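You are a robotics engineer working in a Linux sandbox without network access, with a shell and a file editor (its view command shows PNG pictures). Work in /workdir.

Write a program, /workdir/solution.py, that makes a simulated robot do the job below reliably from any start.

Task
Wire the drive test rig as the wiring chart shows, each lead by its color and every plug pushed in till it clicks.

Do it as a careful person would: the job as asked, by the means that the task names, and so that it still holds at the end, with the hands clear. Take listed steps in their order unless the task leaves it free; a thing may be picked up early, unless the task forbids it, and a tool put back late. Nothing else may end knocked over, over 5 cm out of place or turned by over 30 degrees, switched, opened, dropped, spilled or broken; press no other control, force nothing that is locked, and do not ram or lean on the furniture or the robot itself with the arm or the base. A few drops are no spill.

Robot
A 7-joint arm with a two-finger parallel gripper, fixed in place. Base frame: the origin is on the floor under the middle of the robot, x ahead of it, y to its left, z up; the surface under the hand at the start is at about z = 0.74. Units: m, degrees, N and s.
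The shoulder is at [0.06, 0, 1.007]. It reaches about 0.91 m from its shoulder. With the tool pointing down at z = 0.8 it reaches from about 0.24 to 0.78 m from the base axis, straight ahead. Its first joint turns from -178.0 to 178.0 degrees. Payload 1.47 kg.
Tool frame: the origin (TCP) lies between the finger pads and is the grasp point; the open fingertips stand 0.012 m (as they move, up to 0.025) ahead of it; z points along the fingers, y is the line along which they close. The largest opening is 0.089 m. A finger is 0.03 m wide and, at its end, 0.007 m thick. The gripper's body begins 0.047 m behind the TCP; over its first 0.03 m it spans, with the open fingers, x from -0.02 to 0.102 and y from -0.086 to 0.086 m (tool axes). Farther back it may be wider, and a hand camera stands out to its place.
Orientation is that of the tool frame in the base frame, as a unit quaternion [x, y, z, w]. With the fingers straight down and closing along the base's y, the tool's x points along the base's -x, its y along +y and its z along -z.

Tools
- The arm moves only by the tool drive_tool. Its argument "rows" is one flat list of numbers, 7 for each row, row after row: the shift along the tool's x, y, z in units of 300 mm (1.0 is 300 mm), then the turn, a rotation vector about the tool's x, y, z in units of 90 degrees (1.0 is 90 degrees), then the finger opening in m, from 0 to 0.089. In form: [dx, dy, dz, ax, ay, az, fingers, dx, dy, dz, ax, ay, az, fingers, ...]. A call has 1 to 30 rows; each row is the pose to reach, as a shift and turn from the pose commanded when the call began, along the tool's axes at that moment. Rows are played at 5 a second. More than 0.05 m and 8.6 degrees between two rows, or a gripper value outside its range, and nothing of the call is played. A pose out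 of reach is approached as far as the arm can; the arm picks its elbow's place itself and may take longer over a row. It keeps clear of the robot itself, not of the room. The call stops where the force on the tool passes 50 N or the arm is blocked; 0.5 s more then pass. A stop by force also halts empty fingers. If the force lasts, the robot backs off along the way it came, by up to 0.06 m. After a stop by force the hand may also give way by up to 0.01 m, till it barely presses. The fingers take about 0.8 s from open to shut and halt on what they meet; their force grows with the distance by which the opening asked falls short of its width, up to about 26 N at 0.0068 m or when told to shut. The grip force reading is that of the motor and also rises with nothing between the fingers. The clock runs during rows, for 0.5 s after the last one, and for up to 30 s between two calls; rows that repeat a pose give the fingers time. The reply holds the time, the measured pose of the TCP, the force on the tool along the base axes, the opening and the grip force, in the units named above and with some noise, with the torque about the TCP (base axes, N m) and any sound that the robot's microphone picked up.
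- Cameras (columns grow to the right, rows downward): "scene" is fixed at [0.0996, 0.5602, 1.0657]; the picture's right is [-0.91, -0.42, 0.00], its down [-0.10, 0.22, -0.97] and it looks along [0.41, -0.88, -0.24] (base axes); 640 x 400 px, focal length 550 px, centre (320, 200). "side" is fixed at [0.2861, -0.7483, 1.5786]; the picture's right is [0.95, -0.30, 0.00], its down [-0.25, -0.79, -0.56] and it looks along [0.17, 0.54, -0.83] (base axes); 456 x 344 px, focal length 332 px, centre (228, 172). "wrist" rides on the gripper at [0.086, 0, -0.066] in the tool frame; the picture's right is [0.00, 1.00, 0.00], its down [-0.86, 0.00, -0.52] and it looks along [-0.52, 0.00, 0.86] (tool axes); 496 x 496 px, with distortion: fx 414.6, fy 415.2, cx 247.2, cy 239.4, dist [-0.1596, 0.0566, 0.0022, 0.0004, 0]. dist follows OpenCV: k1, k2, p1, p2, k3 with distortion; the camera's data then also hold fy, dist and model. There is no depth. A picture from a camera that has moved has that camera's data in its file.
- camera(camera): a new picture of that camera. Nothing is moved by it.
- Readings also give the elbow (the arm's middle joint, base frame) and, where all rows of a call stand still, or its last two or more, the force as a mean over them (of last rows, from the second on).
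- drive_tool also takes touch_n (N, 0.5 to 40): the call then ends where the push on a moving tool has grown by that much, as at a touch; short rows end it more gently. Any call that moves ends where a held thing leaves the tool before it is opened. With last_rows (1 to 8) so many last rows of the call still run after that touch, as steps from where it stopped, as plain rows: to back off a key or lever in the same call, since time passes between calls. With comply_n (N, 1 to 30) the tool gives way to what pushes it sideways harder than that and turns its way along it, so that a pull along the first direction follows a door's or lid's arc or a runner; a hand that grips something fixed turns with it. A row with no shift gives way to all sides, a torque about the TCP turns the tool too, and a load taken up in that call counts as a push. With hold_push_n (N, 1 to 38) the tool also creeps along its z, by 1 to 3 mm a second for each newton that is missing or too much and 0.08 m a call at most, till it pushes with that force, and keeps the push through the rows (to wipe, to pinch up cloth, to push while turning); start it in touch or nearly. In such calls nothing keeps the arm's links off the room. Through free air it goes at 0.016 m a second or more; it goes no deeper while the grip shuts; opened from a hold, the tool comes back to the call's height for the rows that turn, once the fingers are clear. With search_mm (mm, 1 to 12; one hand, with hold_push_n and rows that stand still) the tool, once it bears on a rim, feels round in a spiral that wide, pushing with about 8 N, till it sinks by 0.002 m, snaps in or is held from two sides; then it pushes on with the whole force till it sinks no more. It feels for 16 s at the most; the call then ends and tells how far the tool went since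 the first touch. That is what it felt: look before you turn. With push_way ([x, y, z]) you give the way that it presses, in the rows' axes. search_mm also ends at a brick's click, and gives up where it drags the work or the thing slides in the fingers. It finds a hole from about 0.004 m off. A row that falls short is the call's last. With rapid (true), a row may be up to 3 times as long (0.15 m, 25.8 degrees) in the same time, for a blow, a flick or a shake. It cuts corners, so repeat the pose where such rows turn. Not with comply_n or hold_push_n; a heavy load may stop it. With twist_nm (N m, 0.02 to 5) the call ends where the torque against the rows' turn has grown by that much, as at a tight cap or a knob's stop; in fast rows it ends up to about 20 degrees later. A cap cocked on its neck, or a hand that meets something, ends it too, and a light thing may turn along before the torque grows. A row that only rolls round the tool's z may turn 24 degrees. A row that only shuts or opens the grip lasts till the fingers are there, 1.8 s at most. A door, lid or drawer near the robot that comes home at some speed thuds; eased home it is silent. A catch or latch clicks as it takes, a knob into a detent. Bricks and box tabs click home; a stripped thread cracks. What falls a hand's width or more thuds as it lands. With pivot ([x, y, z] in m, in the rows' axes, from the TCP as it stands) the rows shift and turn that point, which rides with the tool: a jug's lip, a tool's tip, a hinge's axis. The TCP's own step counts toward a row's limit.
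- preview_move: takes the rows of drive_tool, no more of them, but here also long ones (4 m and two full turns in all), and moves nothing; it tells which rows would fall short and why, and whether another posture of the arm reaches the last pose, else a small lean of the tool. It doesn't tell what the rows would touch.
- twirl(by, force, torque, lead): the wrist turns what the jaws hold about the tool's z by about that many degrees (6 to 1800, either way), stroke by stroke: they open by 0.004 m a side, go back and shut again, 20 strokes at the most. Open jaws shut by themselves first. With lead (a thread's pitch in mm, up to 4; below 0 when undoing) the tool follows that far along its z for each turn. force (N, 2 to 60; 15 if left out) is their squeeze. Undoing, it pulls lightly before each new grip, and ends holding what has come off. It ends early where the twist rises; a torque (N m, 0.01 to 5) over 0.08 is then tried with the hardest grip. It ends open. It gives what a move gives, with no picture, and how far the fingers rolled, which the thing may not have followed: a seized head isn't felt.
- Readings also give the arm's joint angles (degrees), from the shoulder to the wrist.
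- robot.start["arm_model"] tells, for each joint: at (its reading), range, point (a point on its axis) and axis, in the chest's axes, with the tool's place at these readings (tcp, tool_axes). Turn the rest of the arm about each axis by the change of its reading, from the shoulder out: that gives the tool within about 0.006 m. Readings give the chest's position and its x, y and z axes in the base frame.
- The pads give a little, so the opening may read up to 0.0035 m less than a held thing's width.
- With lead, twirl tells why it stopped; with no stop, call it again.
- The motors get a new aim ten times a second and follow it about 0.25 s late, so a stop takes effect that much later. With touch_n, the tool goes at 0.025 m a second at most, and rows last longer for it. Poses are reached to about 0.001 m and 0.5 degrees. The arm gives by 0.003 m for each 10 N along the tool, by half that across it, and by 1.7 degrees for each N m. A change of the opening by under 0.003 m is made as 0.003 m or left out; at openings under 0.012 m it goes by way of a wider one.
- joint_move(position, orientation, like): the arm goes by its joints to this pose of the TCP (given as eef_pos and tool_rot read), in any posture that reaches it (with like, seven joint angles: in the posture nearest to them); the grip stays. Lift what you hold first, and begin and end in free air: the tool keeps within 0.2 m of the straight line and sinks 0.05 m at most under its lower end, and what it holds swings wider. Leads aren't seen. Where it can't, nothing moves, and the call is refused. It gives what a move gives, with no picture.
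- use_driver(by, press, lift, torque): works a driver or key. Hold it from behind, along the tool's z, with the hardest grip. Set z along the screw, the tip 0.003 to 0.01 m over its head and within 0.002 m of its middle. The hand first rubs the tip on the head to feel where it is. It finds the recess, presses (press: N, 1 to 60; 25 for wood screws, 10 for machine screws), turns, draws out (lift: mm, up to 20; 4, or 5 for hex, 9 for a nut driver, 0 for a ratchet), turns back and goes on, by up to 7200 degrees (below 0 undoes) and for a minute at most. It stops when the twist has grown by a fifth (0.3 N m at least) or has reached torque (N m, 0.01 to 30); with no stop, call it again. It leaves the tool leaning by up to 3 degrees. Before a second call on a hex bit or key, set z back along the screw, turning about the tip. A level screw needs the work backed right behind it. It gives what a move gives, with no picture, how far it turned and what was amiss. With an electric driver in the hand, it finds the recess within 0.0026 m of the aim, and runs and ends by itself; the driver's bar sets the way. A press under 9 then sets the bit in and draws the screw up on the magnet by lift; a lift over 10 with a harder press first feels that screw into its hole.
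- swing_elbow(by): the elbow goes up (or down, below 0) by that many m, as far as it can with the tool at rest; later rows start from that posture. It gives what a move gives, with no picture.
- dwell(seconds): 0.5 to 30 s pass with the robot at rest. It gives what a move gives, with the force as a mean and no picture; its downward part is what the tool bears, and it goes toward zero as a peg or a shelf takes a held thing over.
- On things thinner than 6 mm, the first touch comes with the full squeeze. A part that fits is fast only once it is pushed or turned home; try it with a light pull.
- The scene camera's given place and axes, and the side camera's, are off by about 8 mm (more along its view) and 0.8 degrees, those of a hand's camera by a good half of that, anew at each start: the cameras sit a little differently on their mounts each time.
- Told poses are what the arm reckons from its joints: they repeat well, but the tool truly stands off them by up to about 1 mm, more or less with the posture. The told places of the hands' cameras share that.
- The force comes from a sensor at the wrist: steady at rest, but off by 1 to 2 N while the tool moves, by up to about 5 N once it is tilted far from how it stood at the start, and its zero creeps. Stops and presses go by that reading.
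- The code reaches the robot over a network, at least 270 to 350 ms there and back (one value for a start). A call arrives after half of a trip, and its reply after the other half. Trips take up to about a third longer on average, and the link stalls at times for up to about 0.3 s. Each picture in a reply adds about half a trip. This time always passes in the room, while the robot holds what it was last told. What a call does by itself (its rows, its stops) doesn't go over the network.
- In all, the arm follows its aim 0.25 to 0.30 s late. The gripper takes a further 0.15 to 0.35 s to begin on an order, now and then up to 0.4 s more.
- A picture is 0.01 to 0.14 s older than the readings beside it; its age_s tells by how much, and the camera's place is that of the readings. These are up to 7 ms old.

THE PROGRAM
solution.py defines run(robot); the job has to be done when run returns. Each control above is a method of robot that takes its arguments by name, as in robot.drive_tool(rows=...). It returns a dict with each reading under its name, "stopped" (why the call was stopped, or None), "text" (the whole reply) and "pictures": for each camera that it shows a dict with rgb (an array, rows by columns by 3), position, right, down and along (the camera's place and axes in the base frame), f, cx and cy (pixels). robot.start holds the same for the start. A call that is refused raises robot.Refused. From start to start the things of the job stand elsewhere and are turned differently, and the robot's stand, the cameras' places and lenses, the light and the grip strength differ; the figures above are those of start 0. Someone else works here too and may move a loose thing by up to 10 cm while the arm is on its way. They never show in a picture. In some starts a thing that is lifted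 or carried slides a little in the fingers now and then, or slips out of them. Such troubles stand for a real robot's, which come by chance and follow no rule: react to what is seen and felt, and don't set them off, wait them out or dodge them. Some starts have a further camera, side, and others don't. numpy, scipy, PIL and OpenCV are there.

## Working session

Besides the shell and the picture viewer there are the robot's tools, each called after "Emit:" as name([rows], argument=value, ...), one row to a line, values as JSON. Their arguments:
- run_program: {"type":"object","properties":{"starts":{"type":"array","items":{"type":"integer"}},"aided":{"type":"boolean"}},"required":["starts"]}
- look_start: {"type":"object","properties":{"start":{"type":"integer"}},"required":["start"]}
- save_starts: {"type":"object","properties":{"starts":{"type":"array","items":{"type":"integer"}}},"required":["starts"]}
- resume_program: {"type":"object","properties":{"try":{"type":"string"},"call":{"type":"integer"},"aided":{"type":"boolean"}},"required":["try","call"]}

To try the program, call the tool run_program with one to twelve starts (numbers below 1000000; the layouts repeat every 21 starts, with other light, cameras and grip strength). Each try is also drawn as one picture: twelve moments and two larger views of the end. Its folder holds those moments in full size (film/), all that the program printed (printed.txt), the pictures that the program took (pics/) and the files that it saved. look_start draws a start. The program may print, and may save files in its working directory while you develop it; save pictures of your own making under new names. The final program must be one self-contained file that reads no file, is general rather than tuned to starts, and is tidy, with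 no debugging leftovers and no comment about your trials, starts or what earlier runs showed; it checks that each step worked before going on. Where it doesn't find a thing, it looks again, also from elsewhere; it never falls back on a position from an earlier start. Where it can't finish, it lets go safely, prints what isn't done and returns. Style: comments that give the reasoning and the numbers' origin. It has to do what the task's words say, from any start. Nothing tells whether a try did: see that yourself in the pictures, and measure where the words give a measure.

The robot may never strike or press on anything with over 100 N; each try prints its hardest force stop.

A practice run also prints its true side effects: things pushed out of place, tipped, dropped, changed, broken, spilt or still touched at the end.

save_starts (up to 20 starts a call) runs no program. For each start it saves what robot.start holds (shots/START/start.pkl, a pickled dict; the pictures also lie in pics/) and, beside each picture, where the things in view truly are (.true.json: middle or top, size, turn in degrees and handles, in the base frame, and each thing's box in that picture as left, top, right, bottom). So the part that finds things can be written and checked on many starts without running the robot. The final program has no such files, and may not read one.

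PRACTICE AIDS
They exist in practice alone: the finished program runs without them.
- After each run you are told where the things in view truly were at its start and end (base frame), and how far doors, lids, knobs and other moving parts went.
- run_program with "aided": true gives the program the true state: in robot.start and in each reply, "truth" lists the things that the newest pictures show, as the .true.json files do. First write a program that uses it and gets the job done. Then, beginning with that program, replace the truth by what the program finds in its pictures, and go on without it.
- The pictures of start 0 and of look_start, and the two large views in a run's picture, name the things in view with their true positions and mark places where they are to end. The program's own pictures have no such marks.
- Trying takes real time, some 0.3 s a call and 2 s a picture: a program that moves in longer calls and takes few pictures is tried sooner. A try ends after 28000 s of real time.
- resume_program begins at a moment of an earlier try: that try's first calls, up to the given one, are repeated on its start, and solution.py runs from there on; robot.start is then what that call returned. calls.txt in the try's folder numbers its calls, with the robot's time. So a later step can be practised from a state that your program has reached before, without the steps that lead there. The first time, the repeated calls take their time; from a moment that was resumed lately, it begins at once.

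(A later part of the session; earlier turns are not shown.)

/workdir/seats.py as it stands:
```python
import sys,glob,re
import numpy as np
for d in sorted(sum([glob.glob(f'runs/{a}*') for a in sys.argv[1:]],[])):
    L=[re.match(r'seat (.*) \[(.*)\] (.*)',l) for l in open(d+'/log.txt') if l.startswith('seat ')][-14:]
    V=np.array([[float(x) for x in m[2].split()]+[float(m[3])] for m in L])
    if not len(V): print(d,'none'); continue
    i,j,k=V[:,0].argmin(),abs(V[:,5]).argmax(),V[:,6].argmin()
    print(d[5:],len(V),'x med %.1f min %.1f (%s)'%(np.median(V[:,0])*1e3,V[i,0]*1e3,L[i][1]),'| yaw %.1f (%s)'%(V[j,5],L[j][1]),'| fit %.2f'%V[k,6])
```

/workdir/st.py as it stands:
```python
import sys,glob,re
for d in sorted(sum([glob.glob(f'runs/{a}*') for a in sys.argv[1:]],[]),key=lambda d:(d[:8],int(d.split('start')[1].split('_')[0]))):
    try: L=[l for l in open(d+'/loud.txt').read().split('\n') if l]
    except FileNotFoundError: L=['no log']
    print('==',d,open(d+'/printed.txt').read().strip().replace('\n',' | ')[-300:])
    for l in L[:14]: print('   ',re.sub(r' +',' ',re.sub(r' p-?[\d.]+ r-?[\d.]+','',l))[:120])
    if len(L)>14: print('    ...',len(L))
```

Emit:
run_program(starts=[63,84,82,47,49,51,52,55,56,57,60,62])

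```text
start 63: the program ran to its end; ended at 1742 s after 827 calls; force stops 0; side effects: none; picture: runs/024_start63/film.png
truly, at the start (base frame, m): red lead middle [0.282, 0.014, 0.743]; red plug middle [0.377, 0.033, 0.747], turned -93.0 degrees; red plug middle [0.375, -0.015, 0.746], turned -93.0 degrees; black lead middle [0.397, 0.023, 0.743]; black plug middle [0.496, 0.001, 0.746], turned -117.0 degrees; black plug middle [0.475, -0.042, 0.746], turned -117.0 degrees; orange lead middle [0.349, -0.193, 0.743]; orange plug middle [0.449, -0.114, 0.746], turned -65.0 degrees; orange plug middle [0.475, -0.157, 0.746], turned -64.0 degrees; white lead middle [0.363, -0.204, 0.745]; white plug middle [0.458, -0.21, 0.747], turned -110.0 degrees; white plug middle [0.444, -0.257, 0.746], turned -109.0 degrees; blue lead middle [0.338, -0.394, 0.743]; blue plug middle [0.435, -0.326, 0.746], turned -67.0 degrees; blue plug middle [0.454, -0.37, 0.746], turned -67.0 degrees; yellow lead middle [0.399, -0.478, 0.743]
truly, at the end (base frame, m): red lead middle [0.455, 0.067, 0.766]; red plug middle [0.546, 0.103, 0.782], turned -90.0 degrees; red plug middle [0.546, 0.031, 0.782], turned -90.0 degrees; black lead middle [0.452, -0.058, 0.765]; black plug middle [0.547, -0.009, 0.782], turned -90.0 degrees; black plug middle [0.547, -0.108, 0.782], turned -90.0 degrees; orange lead middle [0.466, -0.14, 0.753]; orange plug middle [0.547, -0.049, 0.782], turned -90.0 degrees; orange plug middle [0.538, -0.055, 0.746], turned -29.0 degrees; white lead middle [0.457, -0.204, 0.766]; white plug middle [0.546, -0.188, 0.783], turned -90.0 degrees; white plug middle [0.545, -0.248, 0.782], turned -96.0 degrees; blue lead middle [0.445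, -0.248, 0.765]; blue plug middle [0.549, -0.148, 0.782], turned -90.0 degrees; blue plug middle [0.549, -0.351, 0.782], turned -90.0 degrees; yellow lead middle [0.458, -0.444, 0.763]
Setback: something lay in the fingers' way.
Setback: something lay in the fingers' way.
Setback: something lay in the fingers' way.
Setback: something lay in the fingers' way.
Not done: the orange plug is not home in MOTOR DRIVER PWR.
wall 2184 cpu 343 calls 827

start 84: the program ran to its end; ended at 1359 s after 682 calls; force stops 0; side effects: none; picture: runs/024_start84/film.png
truly, at the start (base frame, m): red lead middle [0.282, 0.014, 0.743]; red plug middle [0.377, 0.033, 0.747], turned -93.0 degrees; red plug middle [0.375, -0.015, 0.746], turned -93.0 degrees; black lead middle [0.397, 0.023, 0.743]; black plug middle [0.496, 0.0, 0.746], turned -117.0 degrees; black plug middle [0.475, -0.042, 0.746], turned -117.0 degrees; orange lead middle [0.349, -0.193, 0.743]; orange plug middle [0.449, -0.114, 0.746], turned -65.0 degrees; orange plug middle [0.475, -0.157, 0.746], turned -64.0 degrees; white lead middle [0.363, -0.204, 0.745]; white plug middle [0.458, -0.21, 0.747], turned -110.0 degrees; white plug middle [0.444, -0.257, 0.746], turned -109.0 degrees; blue lead middle [0.338, -0.394, 0.743]; blue plug middle [0.435, -0.326, 0.746], turned -67.0 degrees; blue plug middle [0.453, -0.37, 0.746], turned -67.0 degrees; yellow lead middle [0.399, -0.478, 0.743]
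truly, at the end (base frame, m): red lead middle [0.455, 0.067, 0.766]; red plug middle [0.546, 0.102, 0.782], turned -90.0 degrees; red plug middle [0.546, 0.031, 0.782], turned -90.0 degrees; black lead middle [0.452, -0.059, 0.766]; black plug middle [0.547, -0.009, 0.782], turned -90.0 degrees; black plug middle [0.547, -0.108, 0.782], turned -90.0 degrees; orange lead middle [0.465, -0.189, 0.768]; orange plug middle [0.547, -0.049, 0.782], turned -89.0 degrees; orange plug middle [0.547, -0.31, 0.782], turned -92.0 degrees; white lead middle [0.461, -0.232, 0.768]; white plug middle [0.546, -0.189, 0.782], turned -88.0 degrees; white plug middle [0.546, -0.25, 0.782], turned -90.0 degrees; blue lead middle [0.446, -0.247, 0.763]; blue plug middle [0.548, -0.148, 0.782], turned -90.0 degrees; blue plug middle [0.548, -0.351, 0.782], turned -90.0 degrees; yellow lead middle [0.458, -0.444, 0.763]
Setback: something lay in the fingers' way.
Setback: something lay in the fingers' way.
All plugs are home.
wall 1815 cpu 236 calls 682

start 82: the program ran to its end; ended at 1200 s after 591 calls; force stops 0; side effects: none; picture: runs/024_start82/film.png
truly, at the start (base frame, m): red lead middle [0.367, 0.482, 0.743]; red plug middle [0.457, 0.515, 0.746], turned -85.0 degrees; red plug middle [0.462, 0.468, 0.746], turned -85.0 degrees; black lead middle [0.362, 0.335, 0.743]; black plug middle [0.444, 0.394, 0.746], turned -68.0 degrees; black plug middle [0.462, 0.35, 0.746], turned -68.0 degrees; orange lead middle [0.418, 0.245, 0.744]; orange plug middle [0.537, 0.293, 0.746], turned -77.0 degrees; orange plug middle [0.547, 0.247, 0.746], turned -78.0 degrees; white lead middle [0.459, 0.148, 0.75]; white plug middle [0.548, 0.176,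 0.746], turned -86.0 degrees; white plug middle [0.552, 0.128, 0.746], turned -86.0 degrees; blue lead middle [0.375, 0.162, 0.743]; blue plug middle [0.48, 0.113, 0.746], turned -126.0 degrees; blue plug middle [0.456, 0.072, 0.746], turned -126.0 degrees; yellow lead middle [0.39, -0.023, 0.743]
truly, at the end (base frame, m): red lead middle [0.505, 0.467, 0.765]; red plug middle [0.596, 0.503, 0.782], turned -90.0 degrees; red plug middle [0.596, 0.431, 0.782], turned -90.0 degrees; black lead middle [0.501, 0.341, 0.765]; black plug middle [0.597, 0.391, 0.782], turned -90.0 degrees; black plug middle [0.597, 0.292, 0.782], turned -90.0 degrees; orange lead middle [0.49, 0.213, 0.763]; orange plug middle [0.596, 0.351, 0.782], turned -89.0 degrees; orange plug middle [0.596, 0.089, 0.783], turned -90.0 degrees; white lead middle [0.508, 0.167, 0.772]; white plug middle [0.596, 0.212, 0.782], turned -90.0 degrees; white plug middle [0.596, 0.151, 0.782], turned -90.0 degrees; blue lead middle [0.495, 0.152, 0.762]; blue plug middle [0.598, 0.252, 0.782], turned -89.0 degrees; blue plug middle [0.598, 0.05, 0.782], turned -91.0 degrees; yellow lead middle [0.507, -0.043, 0.764]
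All plugs are home.
wall 1554 cpu 177 calls 591

start 47: the program ran to its end; ended at 979 s after 527 calls; force stops 0; side effects: none; picture: runs/024_start47/film.png
truly, at the start (base frame, m): red lead middle [0.405, 0.546, 0.743]; red plug middle [0.501, 0.558, 0.746], turned -97.0 degrees; red plug middle [0.495, 0.511, 0.746], turned -97.0 degrees; black lead middle [0.461, 0.475, 0.743]; black plug middle [0.559, 0.508, 0.746], turned -100.0 degrees; black plug middle [0.551, 0.46, 0.746], turned -100.0 degrees; orange lead middle [0.433, 0.364, 0.742]; orange plug middle [0.556, 0.406, 0.746], turned -77.0 degrees; orange plug middle [0.56, 0.358, 0.746], turned -81.0 degrees; white lead middle [0.46, 0.296, 0.743]; white plug middle [0.551, 0.303, 0.746], turned -104.0 degrees; white plug middle [0.552, 0.254, 0.746], turned -103.0 degrees; blue lead middle [0.402, 0.126, 0.743]; blue plug middle [0.519, 0.141, 0.746], turned -94.0 degrees; blue plug middle [0.516, 0.094, 0.746], turned -94.0 degrees; yellow lead middle [0.425, 0.031, 0.743]
truly, at the end (base frame, m): red lead middle [0.505, 0.517, 0.766]; red plug middle [0.596, 0.553, 0.782], turned -90.0 degrees; red plug middle [0.596, 0.481, 0.782], turned -90.0 degrees; black lead middle [0.507, 0.374, 0.766]; black plug middle [0.597, 0.441, 0.782], turned -90.0 degrees; black plug middle [0.596, 0.342, 0.782], turned -90.0 degrees; orange lead middle [0.49, 0.269, 0.761]; orange plug middle [0.597, 0.401, 0.782], turned -89.0 degrees; orange plug middle [0.597, 0.139, 0.782], turned -90.0 degrees; white lead middle [0.506, 0.232, 0.763]; white plug middle [0.596, 0.262, 0.782], turned -90.0 degrees; white plug middle [0.596, 0.201, 0.782], turned -90.0 degrees; blue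 lead middle [0.496, 0.201, 0.763]; blue plug middle [0.598, 0.302, 0.782], turned -90.0 degrees; blue plug middle [0.598, 0.099, 0.782], turned -90.0 degrees; yellow lead middle [0.507, 0.008, 0.764]
All plugs are home.
wall 1268 cpu 153 calls 527

start 49: the program ran to its end; ended at 1090 s after 585 calls; force stops 0; side effects: none; picture: runs/024_start49/film.png
truly, at the start (base frame, m): red lead middle [0.471, 0.386, 0.743]; red plug middle [0.561, 0.421, 0.746], turned -83.0 degrees; red plug middle [0.567, 0.374, 0.746], turned -83.0 degrees; black lead middle [0.483, 0.301, 0.743]; black plug middle [0.584, 0.313, 0.746], turned -97.0 degrees; black plug middle [0.578, 0.265, 0.746], turned -97.0 degrees; orange lead middle [0.481, 0.15, 0.743]; orange plug middle [0.6, 0.201, 0.746], turned -84.0 degrees; orange plug middle [0.609, 0.15, 0.746], turned -77.0 degrees; white lead middle [0.5, 0.118, 0.744]; white plug middle [0.592, 0.089, 0.747], turned -119.0 degrees; white plug middle [0.566, 0.049, 0.746], turned -121.0 degrees; blue lead middle [0.474, -0.049, 0.743]; blue plug middle [0.584, -0.006, 0.746], turned -80.0 degrees; blue plug middle [0.592, -0.053, 0.746], turned -80.0 degrees; yellow lead middle [0.497, -0.126, 0.743]
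truly, at the end (base frame, m): red lead middle [0.555, 0.367, 0.765]; red plug middle [0.646, 0.403, 0.782], turned -90.0 degrees; red plug middle [0.646, 0.331, 0.782], turned -90.0 degrees; black lead middle [0.552, 0.241, 0.763]; black plug middle [0.647, 0.291, 0.782], turned -90.0 degrees; black plug middle [0.647, 0.192, 0.782], turned -90.0 degrees; orange lead middle [0.551, 0.097, 0.762]; orange plug middle [0.647, 0.251, 0.782], turned -89.0 degrees; orange plug middle [0.647, -0.011, 0.782], turned -90.0 degrees; white lead middle [0.564, 0.094, 0.769]; white plug middle [0.646, 0.112, 0.782], turned 91.0 degrees; white plug middle [0.646, 0.051, 0.782], turned 90.0 degrees; blue lead middle [0.545, 0.048, 0.763]; blue plug middle [0.648, 0.152, 0.782], turned -90.0 degrees; blue plug middle [0.648, -0.051, 0.782], turned -90.0 degrees; yellow lead middle [0.557, -0.144, 0.764]
Setback: something lay in the fingers' way.
All plugs are home.
wall 1442 cpu 172 calls 585

start 51: the program ran to its end; ended at 1085 s after 567 calls; force stops 0; side effects: none; picture: runs/024_start51/film.png
truly, at the start (base frame, m): red lead middle [0.383, 0.42, 0.743]; red plug middle [0.479, 0.432, 0.746], turned -97.0 degrees; red plug middle [0.473, 0.385, 0.746], turned -98.0 degrees; black lead middle [0.358, 0.269, 0.743]; black plug middle [0.445, 0.321, 0.746], turned -73.0 degrees; black plug middle [0.459, 0.275, 0.746], turned -73.0 degrees; orange lead middle [0.362, 0.15, 0.742]; orange plug middle [0.49, 0.188, 0.746], turned -83.0 degrees; orange plug middle [0.484, 0.147, 0.746], turned -79.0 degrees; white lead middle [0.407, 0.084, 0.743]; white plug middle [0.499, 0.082, 0.746], turned -108.0 degrees; white plug middle [0.494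, 0.037, 0.746], turned -107.0 degrees; blue lead middle [0.332, -0.036, 0.743]; blue plug middle [0.445, -0.004, 0.746], turned -86.0 degrees; blue plug middle [0.449, -0.052, 0.746], turned -86.0 degrees; yellow lead middle [0.371, -0.125, 0.743]
truly, at the end (base frame, m): red lead middle [0.455, 0.367, 0.766]; red plug middle [0.546, 0.403, 0.782], turned -90.0 degrees; red plug middle [0.546, 0.331, 0.782], turned -90.0 degrees; black lead middle [0.452, 0.242, 0.765]; black plug middle [0.547, 0.291, 0.782], turned -90.0 degrees; black plug middle [0.547, 0.192, 0.782], turned -90.0 degrees; orange lead middle [0.441, 0.122, 0.76]; orange plug middle [0.547, 0.251, 0.782], turned -90.0 degrees; orange plug middle [0.547, -0.011, 0.782], turned -91.0 degrees; white lead middle [0.456, 0.082, 0.763]; white plug middle [0.546, 0.112, 0.782], turned -90.0 degrees; white plug middle [0.546, 0.051, 0.782], turned -90.0 degrees; blue lead middle [0.446, 0.051, 0.763]; blue plug middle [0.548, 0.152, 0.782], turned -90.0 degrees; blue plug middle [0.549, -0.051, 0.782], turned -90.0 degrees; yellow lead middle [0.458, -0.143, 0.763]
All plugs are home.
wall 1374 cpu 160 calls 567

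start 52: the program ran to its end; ended at 959 s after 528 calls; force stops 0; side effects: none; picture: runs/024_start52/film.png
truly, at the start (base frame, m): red lead middle [0.442, 0.422, 0.743]; red plug middle [0.538, 0.432, 0.746], turned -99.0 degrees; red plug middle [0.53, 0.384, 0.746], turned -99.0 degrees; black lead middle [0.483, 0.276, 0.743]; black plug middle [0.572, 0.325, 0.746], turned -75.0 degrees; black plug middle [0.584, 0.279, 0.746], turned -75.0 degrees; orange lead middle [0.49, 0.173, 0.742]; orange plug middle [0.619, 0.178, 0.746], turned -98.0 degrees; orange plug middle [0.612, 0.131, 0.746], turned -98.0 degrees; white lead middle [0.482, 0.063, 0.743]; white plug middle [0.574, 0.09, 0.746], turned -88.0 degrees; white plug middle [0.576, 0.042, 0.746], turned -88.0 degrees; blue lead middle [0.424, -0.031, 0.743]; blue plug middle [0.537, 0.003, 0.746], turned -85.0 degrees; blue plug middle [0.542, -0.045, 0.746], turned -85.0 degrees; yellow lead middle [0.457, -0.111, 0.743]
truly, at the end (base frame, m): red lead middle [0.555, 0.367, 0.766]; red plug middle [0.646, 0.403, 0.782], turned -90.0 degrees; red plug middle [0.646, 0.331, 0.782], turned -90.0 degrees; black lead middle [0.552, 0.241, 0.765]; black plug middle [0.647, 0.291, 0.782], turned -90.0 degrees; black plug middle [0.647, 0.192, 0.782], turned -90.0 degrees; orange lead middle [0.541, 0.122, 0.76]; orange plug middle [0.647, 0.251, 0.782], turned -89.0 degrees; orange plug middle [0.647, -0.011, 0.782], turned -91.0 degrees; white lead middle [0.555, 0.081, 0.766]; white plug middle [0.646, 0.112, 0.782], turned -90.0 degrees; white plug middle [0.646, 0.051, 0.782], turned -90.0 degrees; blue lead middle [0.545, 0.051, 0.765]; blue plug middle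 [0.648, 0.152, 0.782], turned -90.0 degrees; blue plug middle [0.648, -0.051, 0.782], turned -90.0 degrees; yellow lead middle [0.557, -0.144, 0.764]
All plugs are home.
wall 1268 cpu 148 calls 528

start 55: the program ran to its end; ended at 1111 s after 574 calls; force stops 0; side effects: none; picture: runs/024_start55/film.png
truly, at the start (base frame, m): red lead middle [0.511, -0.06, 0.743]; red plug middle [0.586, -0.12, 0.746], turned -143.0 degrees; red plug middle [0.547, -0.149, 0.746], turned -143.0 degrees; black lead middle [0.63, -0.077, 0.743]; black plug middle [0.712, -0.136, 0.746], turned -139.0 degrees; black plug middle [0.676, -0.167, 0.746], turned -140.0 degrees; orange lead middle [0.462, -0.203, 0.742]; orange plug middle [0.589, -0.226, 0.746], turned -111.0 degrees; orange plug middle [0.572, -0.271, 0.746], turned -111.0 degrees; white lead middle [0.43, -0.266, 0.743]; white plug middle [0.519, -0.304, 0.746], turned -128.0 degrees; white plug middle [0.489, -0.342, 0.746], turned -128.0 degrees; blue lead middle [0.37, -0.302, 0.743]; blue plug middle [0.458, -0.38, 0.746], turned -143.0 degrees; blue plug middle [0.42, -0.409, 0.746], turned -143.0 degrees; yellow lead middle [0.277, -0.427, 0.743]
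truly, at the end (base frame, m): red lead middle [0.748, -0.1, 0.76]; red plug middle [0.777, -0.137, 0.782], turned -135.0 degrees; red plug middle [0.727, -0.188, 0.782], turned -135.0 degrees; black lead middle [0.596, -0.184, 0.765]; black plug middle [0.698, -0.216, 0.782], turned -135.0 degrees; black plug middle [0.628, -0.286, 0.782], turned -135.0 degrees; orange lead middle [0.502, -0.262, 0.761]; orange plug middle [0.67, -0.245, 0.782], turned -135.0 degrees; orange plug middle [0.485, -0.43, 0.782], turned -135.0 degrees; white lead middle [0.486, -0.3, 0.763]; white plug middle [0.571, -0.343, 0.782], turned -135.0 degrees; white plug middle [0.528, -0.386, 0.782], turned -135.0 degrees; blue lead middle [0.457, -0.315, 0.762]; blue plug middle [0.601, -0.316, 0.782], turned -135.0 degrees; blue plug middle [0.458, -0.459, 0.782], turned -135.0 degrees; yellow lead middle [0.327, -0.461, 0.764]
All plugs are home.
wall 1407 cpu 173 calls 574

start 56: the program ran to its end; ended at 1043 s after 547 calls; force stops 0; side effects: none; picture: runs/024_start56/film.png
truly, at the start (base frame, m): red lead middle [0.4, 0.493, 0.743]; red plug middle [0.48, 0.552, 0.746], turned -65.0 degrees; red plug middle [0.489, 0.516, 0.746], turned -60.0 degrees; black lead middle [0.432, 0.461, 0.745]; black plug middle [0.535, 0.454, 0.746], turned -104.0 degrees; black plug middle [0.518, 0.414, 0.746], turned -105.0 degrees; orange lead middle [0.401, 0.347, 0.742]; orange plug middle [0.53, 0.357, 0.746], turned -96.0 degrees; orange plug middle [0.524, 0.309, 0.746], turned -96.0 degrees; white lead middle [0.406, 0.277, 0.743]; white plug middle [0.501, 0.264, 0.746], turned -112.0 degrees; white plug middle [0.483, 0.22, 0.746], turned -112.0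 degrees; blue lead middle [0.362, 0.166, 0.743]; blue plug middle [0.48, 0.16, 0.746], turned -104.0 degrees; blue plug middle [0.468, 0.114, 0.746], turned -104.0 degrees; yellow lead middle [0.356, 0.067, 0.743]
truly, at the end (base frame, m): red lead middle [0.505, 0.517, 0.766]; red plug middle [0.596, 0.553, 0.782], turned -90.0 degrees; red plug middle [0.596, 0.481, 0.782], turned -90.0 degrees; black lead middle [0.502, 0.391, 0.762]; black plug middle [0.596, 0.441, 0.782], turned -90.0 degrees; black plug middle [0.597, 0.342, 0.782], turned -90.0 degrees; orange lead middle [0.49, 0.27, 0.763]; orange plug middle [0.597, 0.401, 0.782], turned -90.0 degrees; orange plug middle [0.597, 0.139, 0.782], turned -90.0 degrees; white lead middle [0.506, 0.232, 0.763]; white plug middle [0.596, 0.262, 0.782], turned -90.0 degrees; white plug middle [0.596, 0.201, 0.782], turned -90.0 degrees; blue lead middle [0.496, 0.201, 0.763]; blue plug middle [0.598, 0.302, 0.782], turned -90.0 degrees; blue plug middle [0.598, 0.099, 0.782], turned -90.0 degrees; yellow lead middle [0.507, 0.007, 0.764]
All plugs are home.
wall 1364 cpu 163 calls 547

start 57: the program ran to its end; ended at 1118 s after 580 calls; force stops 0; side effects: none; picture: runs/024_start57/film.png
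truly, at the start (base frame, m): red lead middle [0.354, 0.486, 0.743]; red plug middle [0.435, 0.538, 0.746], turned -72.0 degrees; red plug middle [0.45, 0.493, 0.746], turned -72.0 degrees; black lead middle [0.451, 0.412, 0.743]; black plug middle [0.55, 0.435, 0.746], turned -91.0 degrees; black plug middle [0.549, 0.387, 0.746], turned -91.0 degrees; orange lead middle [0.373, 0.287, 0.742]; orange plug middle [0.486, 0.348, 0.746], turned -72.0 degrees; orange plug middle [0.501, 0.302, 0.746], turned -72.0 degrees; white lead middle [0.425, 0.182, 0.743]; white plug middle [0.503, 0.238, 0.746], turned -69.0 degrees; white plug middle [0.52, 0.193, 0.746], turned -69.0 degrees; blue lead middle [0.406, 0.11, 0.743]; blue plug middle [0.523, 0.129, 0.746], turned -92.0 degrees; blue plug middle [0.521, 0.081, 0.746], turned -92.0 degrees; yellow lead middle [0.407, -0.013, 0.743]
truly, at the end (base frame, m): red lead middle [0.505, 0.517, 0.764]; red plug middle [0.596, 0.553, 0.782], turned -90.0 degrees; red plug middle [0.596, 0.481, 0.782], turned -90.0 degrees; black lead middle [0.502, 0.391, 0.762]; black plug middle [0.597, 0.441, 0.782], turned -90.0 degrees; black plug middle [0.597, 0.342, 0.782], turned -90.0 degrees; orange lead middle [0.49, 0.27, 0.762]; orange plug middle [0.597, 0.401, 0.782], turned -90.0 degrees; orange plug middle [0.597, 0.139, 0.782], turned -90.0 degrees; white lead middle [0.506, 0.232, 0.763]; white plug middle [0.596, 0.262, 0.782], turned -90.0 degrees; white plug middle [0.596, 0.201, 0.782], turned -90.0 degrees; blue lead middle [0.495, 0.201, 0.763]; blue plug middle [0.598, 0.302, 0.782], turned -90.0 degrees; blue plug middle [0.598, 0.099, 0.782], turned -90.0 degrees; yellow lead middle [0.507, 0.007, 0.764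]
All plugs are home.
wall 1499 cpu 185 calls 580

start 60: the program ran to its end; ended at 1096 s after 580 calls; force stops 0; side effects: none; picture: runs/024_start60/film.png
truly, at the start (base frame, m): red lead middle [0.333, 0.276, 0.743]; red plug middle [0.429, 0.285, 0.746], turned -99.0 degrees; red plug middle [0.422, 0.237, 0.746], turned -99.0 degrees; black lead middle [0.372, 0.174, 0.743]; black plug middle [0.472, 0.189, 0.746], turned -95.0 degrees; black plug middle [0.468, 0.141, 0.746], turned -95.0 degrees; orange lead middle [0.321, 0.009, 0.742]; orange plug middle [0.429, 0.08, 0.746], turned -67.0 degrees; orange plug middle [0.447, 0.035, 0.746], turned -67.0 degrees; white lead middle [0.352, -0.068, 0.744]; white plug middle [0.439, -0.027, 0.746], turned -78.0 degrees; white plug middle [0.447, -0.07, 0.747], turned -76.0 degrees; blue lead middle [0.382, -0.118, 0.743]; blue plug middle [0.501, -0.122, 0.746], turned -101.0 degrees; blue plug middle [0.489, -0.168, 0.746], turned -105.0 degrees; yellow lead middle [0.345, -0.276, 0.743]
truly, at the end (base frame, m): red lead middle [0.455, 0.267, 0.766]; red plug middle [0.546, 0.303, 0.782], turned -90.0 degrees; red plug middle [0.546, 0.231, 0.782], turned -90.0 degrees; black lead middle [0.452, 0.141, 0.763]; black plug middle [0.547, 0.191, 0.782], turned -90.0 degrees; black plug middle [0.547, 0.092, 0.782], turned -90.0 degrees; orange lead middle [0.44, 0.02, 0.763]; orange plug middle [0.546, 0.151, 0.782], turned -90.0 degrees; orange plug middle [0.546, -0.111, 0.782], turned -90.0 degrees; white lead middle [0.472, 0.0, 0.766]; white plug middle [0.546, 0.012, 0.782], turned -91.0 degrees; white plug middle [0.546, -0.049, 0.782], turned -92.0 degrees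; blue lead middle [0.449, -0.055, 0.763]; blue plug middle [0.548, 0.052, 0.782], turned -90.0 degrees; blue plug middle [0.549, -0.151, 0.782], turned -90.0 degrees; yellow lead middle [0.458, -0.243, 0.764]
All plugs are home.
wall 1468 cpu 173 calls 580

start 62: the program ran to its end; ended at 1107 s after 595 calls; force stops 0; side effects: none; picture: runs/024_start62/film.png
truly, at the start (base frame, m): red lead middle [0.713, 0.0, 0.743]; red plug middle [0.771, -0.078, 0.746], turned -158.0 degrees; red plug middle [0.726, -0.096, 0.746], turned -158.0 degrees; black lead middle [0.582, -0.083, 0.743]; black plug middle [0.673, -0.129, 0.746], turned -131.0 degrees; black plug middle [0.641, -0.166, 0.746], turned -131.0 degrees; orange lead middle [0.524, -0.168, 0.742]; orange plug middle [0.637, -0.229, 0.746], turned -129.0 degrees; orange plug middle [0.606, -0.267, 0.746], turned -129.0 degrees; white lead middle [0.435, -0.197, 0.743]; white plug middle [0.526, -0.229, 0.746], turned -124.0 degrees; white plug middle [0.5, -0.269, 0.746], turned -124.0 degrees; blue lead middle [0.364, -0.215, 0.743]; blue plug middle [0.459, -0.285, 0.746], turned -138.0 degrees; blue plug middle [0.424, -0.317, 0.746], turned -138.0 degrees; yellow lead middle [0.268, -0.325, 0.743]
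truly, at the end (base frame, m): red lead middle [0.723, -0.063, 0.767]; red plug middle [0.812, -0.102, 0.782], turned -135.0 degrees; red plug middle [0.762, -0.152, 0.782], turned -135.0 degrees; black lead middle [0.632, -0.149, 0.763]; black plug middle [0.734, -0.181, 0.782], turned -135.0 degrees; black plug middle [0.664, -0.251, 0.782], turned -135.0 degrees; orange lead middle [0.537, -0.227, 0.761]; orange plug middle [0.705, -0.209, 0.783], turned -134.0 degrees; orange plug middle [0.52, -0.394, 0.782], turned -135.0 degrees; white lead middle [0.521, -0.263, 0.766]; white plug middle [0.607, -0.307, 0.782], turned -135.0 degrees; white plug middle [0.563, -0.35, 0.782], turned -135.0 degrees; blue lead middle [0.491, -0.279, 0.764]; blue plug middle [0.636, -0.28, 0.782], turned -135.0 degrees; blue plug middle [0.493, -0.424, 0.782], turned -135.0 degrees; yellow lead middle [0.363, -0.425, 0.764]
All plugs are home.
wall 1478 cpu 187 calls 595
```

```bash
cd /workdir; ls; wc -l src/*.py; python st.py 024; python seats.py 024 | tail -40
```

```text
all21.pkl
base.py
base2.py
build.sh
cal0.pkl
cal1.py
cal2.py
cal3.py
cal4.py
cam.py
film.py
kin.py
lib.py
logs.py
main.py
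mkexp.py
mont.py
pics
runs
seats.py
shots
show.sh
solution.py
src
src_v1
src_v2
src_v3
src_v4
src_v5
st.py
start0
t1.py
t_all.py
t_cal.py
t_cal9.py
t_calls.py
t_close.py
t_col.py
t_cov.py
t_det.py
t_end.py
t_grab.py
t_h2.py
t_hand.py
t_held.py
t_held2.py
t_insp.py
t_jam.py
t_jam2.py
t_jam3.py
t_loc.py
t_mate.py
t_mos.py
t_opt.py
t_plan.py
t_plan2.py
t_plug.py
t_push.py
t_rig.py
t_seat.py
t_seq.py
t_side.py
t_stat.py
t_take.py
t_trace.py
t_tug.py
t_tug2.py
t_tug3.py
t_wrap.py
v
  137 src/1_head.py
   59 src/2_view.py
  129 src/3_rig.py
  239 src/4_plugs.py
  206 src/5_arm.py
  370 src/6_leads.py
  575 src/7_job.py
   55 src/dev_tail.py
   21 src/exp.py
 1791 total
== runs/024_start47 All plugs are home. | wall 1268 cpu 153 calls 527
    #53 SLID white [ 0.0015 0. -0.0012 -0. 0.2191 0. ]
== runs/024_start49 Setback: something lay in the fingers' way. | All plugs are home. | wall 1442 cpu 172 calls 585
    #342 TUG blue<[ -75.6 -408.7 6.5] y10.0>0.71 <[-145.5 -419.3 26.3] y18.0> 1.475 [0. 0. 0.] [-45. 75. 0.]
    #364 TUG blue<[-120. -319. 6.5] y40.0>0.76 <[-179.8 -376.3 26.3] y51.0> 1.639 [0. 0. 0.] [-45. -15. 0.]
    #388 TROUBLE something lay in the fingers' way
    #408 DRAW blue 20.136 [0. 0. 0.]
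    #412 SLID blue [ 0.0004 0. -0.0027 -0. 0.0791 -0. ]
== runs/024_start51 All plugs are home. | wall 1374 cpu 160 calls 567
    #263 BLOCKED GYRO OUT 0 [-8.48 0.58 1.16] 0.017
    #268 FELT GYRO OUT 4 [ 0.48 1.41 -0.57] <[ -21.9 -350.8 64.8] y-0.4>
    #285 FLIP [white<[ -24. -316.3 6.5] y-10.0>0.91]
    #362 DRAW blue 42.162 [-23.96 -18.06 0. ]
    #499 TUG green<[ -53.4 -598.3 6.5] y20.0>0.69 <[ -97.1 -615.5 26.3] y23.0> 1.138 [0. 0. 0.] [-45. -30. 0.]
    #527 SLID green [-0.0015 0. 0.0012 0. 1.1097 0. ]
== runs/024_start52 All plugs are home. | wall 1268 cpu 148 calls 528
    #349 DRAW blue 37.250 [-22.51 -19.83 0. ]
    #417 DRAW yellow 5.017 [0. 0. 0.]
== runs/024_start55 All plugs are home. | wall 1407 cpu 173 calls 574
    #85 SLID white [-0.0016 0. 0.0009 0. 1.2818 0. ]
    #151 SLID red [ 0.0008 -0. 0.0001 -0. 3.6872 -0. ]
    #349 TUG orange<[ -59.7 -241. 6.5] y-0.0>0.93 <[-106.7 -241. 26.3] y-0.0> 1.518 [0. 0. 0.] [-45. 15. 0.]
    #374 DRAW orange 3.690 [0. 0. 0.]
    #378 SLID orange [-0.002 0. 0.0012 0. 2.04 -0. ]
    #435 TUG black<[-56.1 -54.1 6.5] y40.0>0.74 <[-82.4 -77.2 26.3] y44.0> 0.924 [0. 0. 0.] [-45. -15. 0.]
== runs/024_start56 All plugs are home. | wall 1364 cpu 163 calls 547
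    #87 SLID white [ 0.0017 -0. -0.0007 0. -0.1824 -0. ]
    #280 TUG black<[ -39.6 -166. 6.5] y-10.0>0.85 <[-108.3 -149. 26.3] y-13.0> 1.092 [0. 0. 0.] [-45. -60. 0.]
    #474 SLID green [-0.0016 -0. 0.0011 -0. -0.0031 0. ]
    #504 DRAW green 29.928 [-18.96 -23.25 0. ]
== runs/024_start57 All plugs are home. | wall 1499 cpu 185 calls 580
    #157 SLID red [-0.0009 0. 0.0012 -0. 2.9711 0. ]
    #282 TUG orange<[-120.6 -205.6 6.5] y50.0>0.87 <[-143.1 -232.4 26.3] y50.0> 1.279 [0. 0. 0.] [-45. -15. 0.]
    #373 TUG blue<[ -60.6 -401.5 6.5] y20.0>0.71 <[-105.2 -416.4 26.3] y17.0> 1.590 [0. 0. 0.] [-45. -45. 0.]
    #400 DRAW blue 24.282 [-11.89 -9.14 0. ]
    #537 DRAW green 35.643 [-22.03 -20.36 0. ]
== runs/024_start60 All plugs are home. | wall 1468 cpu 173 calls 580
    #328 SLID yellow [ 0.0015 0. -0.0012 -0. -0.3377 -0. ]
    #420 TUG orange<[-111.9 -269.2 6.5] y20.0>0.85 <[-168.5 -283.7 26.3] y-2.5> 1.592 [0. 0. 0.] [-45. 15. 0.]
    #447 DRAW orange 4.153 [0. 0. 0.]
    #511 TUG green<[ -99. -587.5 6.5] y50.0>0.71 <[-122.1 -613.8 26.3] y47.0> 1.241 [0. 0. 0.] [-45. -30. 0.]
    #536 DRAW green 2.158 [0. 0. 0.]
== runs/024_start62 All plugs are home. | wall 1478 cpu 187 calls 595
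    #210 TUG orange<[ -44.1 -215.8 6.5] y20.0>0.87 <[ -86.7 -235.3 26.3] y32.0> 1.106 [0. 0. 0.] [-45. -30. 0.]
    #238 SLID orange [ 0.0009 -0. -0.0012 -0. -3.3692 -0. ]
    #367 TUG blue<[-111.9 -353.8 6.5] y50.0>0.59 <[-142.7 -389.2 26.3] y46.0> 1.475 [0. 0. 0.] [-45. -30. 0.]
    #394 DRAW blue 6.125 [0. 0. 0.]
    #528 TUG green<[-103.5 -584.2 6.5] y50.0>0.73 <[-126. -611. 26.3] y50.0> 1.252 [0. 0. 0.] [-45. -30. 0.]
== runs/024_start63 Setback: something lay in the fingers' way. | Setback: something lay in the fingers' way. | Setback: something lay in the fingers' way. | Setback: something lay in the fingers' way. | Not done: the orange plug is not home in MOTOR DRIVER PWR. | wall 2184 cpu 343 calls 827
    #90 SLID red [-0.0001 0. 0.0017 -0. 3.292 -0. ]
    #157 SLID white [ 0.0019 0. -0.0011 0. -0.0783 0. ]
    #215 TUG orange<[ -11.7 -213.7 6.5] y70.0>0.78 <[-136.6 -330.4 26.3] y-7.0> 5.019 [0. 0. 0.] [-45. 30. 0.]
    #235 TUG orange<[ -14.1 -217.9 6.5] y60.0>0.88 <[-134.1 -321.7 26.3] y6.0> 5.143 [-14.92 -1.57 0. ] [-70. 15. 0.]
    #238 TROUBLE something lay in the fingers' way
    #253 TUG orange<[ -14.1 -217.9 6.5] y60.0>0.83 <[-178.9 -310.3 28.9] y-55.1> 5.142 [0. 0. 0.] [-20. 75. 0.]
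    #272 DOUBT CONTROLLER SENS 0.07224694 0
    #272 DOUBT GYRO OUT 0.2903176 0
    #273 TUG orange<[ -25.8 -143.5 6.5] y30.0>0.89 <[-136.9 -239.5 28.9] y39.0> 6.164 [-11.66 -9.44 0. ] [-45. -75. 0.]
    #276 TROUBLE something lay in the fingers' way
    #290 DOUBT CONTROLLER SENS 0.11158608 0
    #290 DOUBT GYRO OUT 0.2935457 0
    #291 TUG orange<[ -25.2 -142. 6.5] y40.0>0.92 <[-148.6 -240.7 28.9] y11.5> 5.455 [-29.4 -5.98 0. ] [-70. -30. 0.]
    #294 TROUBLE something lay in the fingers' way
    ... 33
== runs/024_start82 All plugs are home. | wall 1554 cpu 177 calls 591
    #145 FLIP [white<[ -53.4 -374.8 6.5] y-30.0>0.89]
    #347 TUG orange<[ -51.6 -252.4 6.5] y50.0>0.84 <[-193.7 -302.6 26.3] y-45.0> 2.977 [0. 0. 0.] [-45. 75. 0.]
    #354 HOOKED <[-241.8 -227.6 197.4] y-45.0> [ 2.2 -0.6 -1.4]
    #380 SLID orange [-0.0033 0. 0.0004 0. 2.314 0. ]
    #392 BLOCKED MOTOR DRIVER PWR 0 [-2.74 -0.06 0.41] 0.017
    #395 SLID orange [-0.0016 0. 0.0019 0. 4.2739 0. ]
    #397 FELT MOTOR DRIVER PWR 4 [0.55 0.14 0.64] <[ -21. -413.8 65. ] y0.4>
    #448 TRANSFER black<[-154.2 -98.8 6.5] y80.0>0.83 <[ -93. -112. 6.5] y40.7>
    #548 DRAW green 28.395 [-14.16 -26.45 0. ]
== runs/024_start84 Setback: something lay in the fingers' way. | Setback: something lay in the fingers' way. | All plugs are home. | wall 1815 cpu 236 calls 682
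    #85 TROUBLE something lay in the fingers' way
    #100 TUG red<[-164.7 -126.1 6.5] y-80.0>0.92 <[-172.5 -74.8 28.9] y-84.0> 1.881 [0. 0. 0.] [-45. -15. 0.]
    #254 TUG orange<[ -11.4 -215.2 6.5] y70.0>0.80 <[-143.2 -330.4 28.9] y-6.5> 5.149 [0. 0. 0.] [-70. 75. 0.]
    #274 TUG orange<[ -18. -214. 6.5] y30.0>0.90 <[-164.6 -292.4 26.3] y16.0> 1.868 [0. 0. 0.] [-45. 0. 0.]
    #309 BLOCKED MOTOR DRIVER PWR 0 [-8.91 0.05 0.39] 0.017
    #314 FELT MOTOR DRIVER PWR 4 [-0.84 1.27 0.79] <[ -35.9 -411.7 67.1] y-0.2>
    #435 TUG blue<[ -97.8 -383.8 6.5] y40.0>0.94 <[-124.6 -406.3 26.3] y40.0> 1.422 [0. 0. 0.] [-45. -15. 0.]
    #460 DRAW blue 10.480 [0. 0. 0.]
    #598 TROUBLE something lay in the fingers' way
    #613 TUG green<[-143.7 -544.3 6.5] y60.0>0.66 <[-169.4 -597.2 26.3] y67.0> 1.563 [0. 0. 0.] [-45. 60. 0.]
024_start47 14 x med -0.1 min -0.6 (POWER HUB IN) | yaw -1.3 (MOTOR B IN) | fit 0.42
024_start49 14 x med 0.2 min -0.2 (POWER HUB 2) | yaw -1.6 (BATTERY OUT) | fit 0.40
024_start51 14 x med 1.0 min 0.2 (GYRO OUT) | yaw 2.6 (POWER HUB IN) | fit 0.40
024_start52 14 x med 0.2 min -0.9 (CONTROLLER SENS) | yaw -1.2 (MOTOR DRIVER PWR) | fit 0.40
024_start55 14 x med 0.4 min -0.6 (CONTROLLER SENS) | yaw 0.8 (CONTROLLER DATA) | fit 0.39
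024_start56 14 x med 0.9 min 0.6 (POWER HUB 2) | yaw 1.2 (POWER HUB IN) | fit 0.41
024_start57 14 x med 0.0 min -1.1 (BATTERY OUT) | yaw 1.7 (BATTERY OUT) | fit 0.42
024_start60 14 x med 0.6 min -0.4 (POWER HUB 2) | yaw -2.0 (GYRO OUT) | fit 0.40
024_start62 14 x med 0.2 min -0.6 (CONTROLLER DATA) | yaw -2.5 (BATTERY OUT) | fit 0.43
024_start63 14 x med 0.5 min -0.9 (GYRO OUT) | yaw -5.8 (GYRO OUT) | fit 0.42
024_start82 14 x med 0.0 min -0.6 (POWER HUB 2) | yaw -1.6 (MOTOR DRIVER PWR) | fit 0.44
024_start84 14 x med 0.2 min -0.2 (CONTROLLER SENS) | yaw 2.6 (CONTROLLER SENS) | fit 0.41
```

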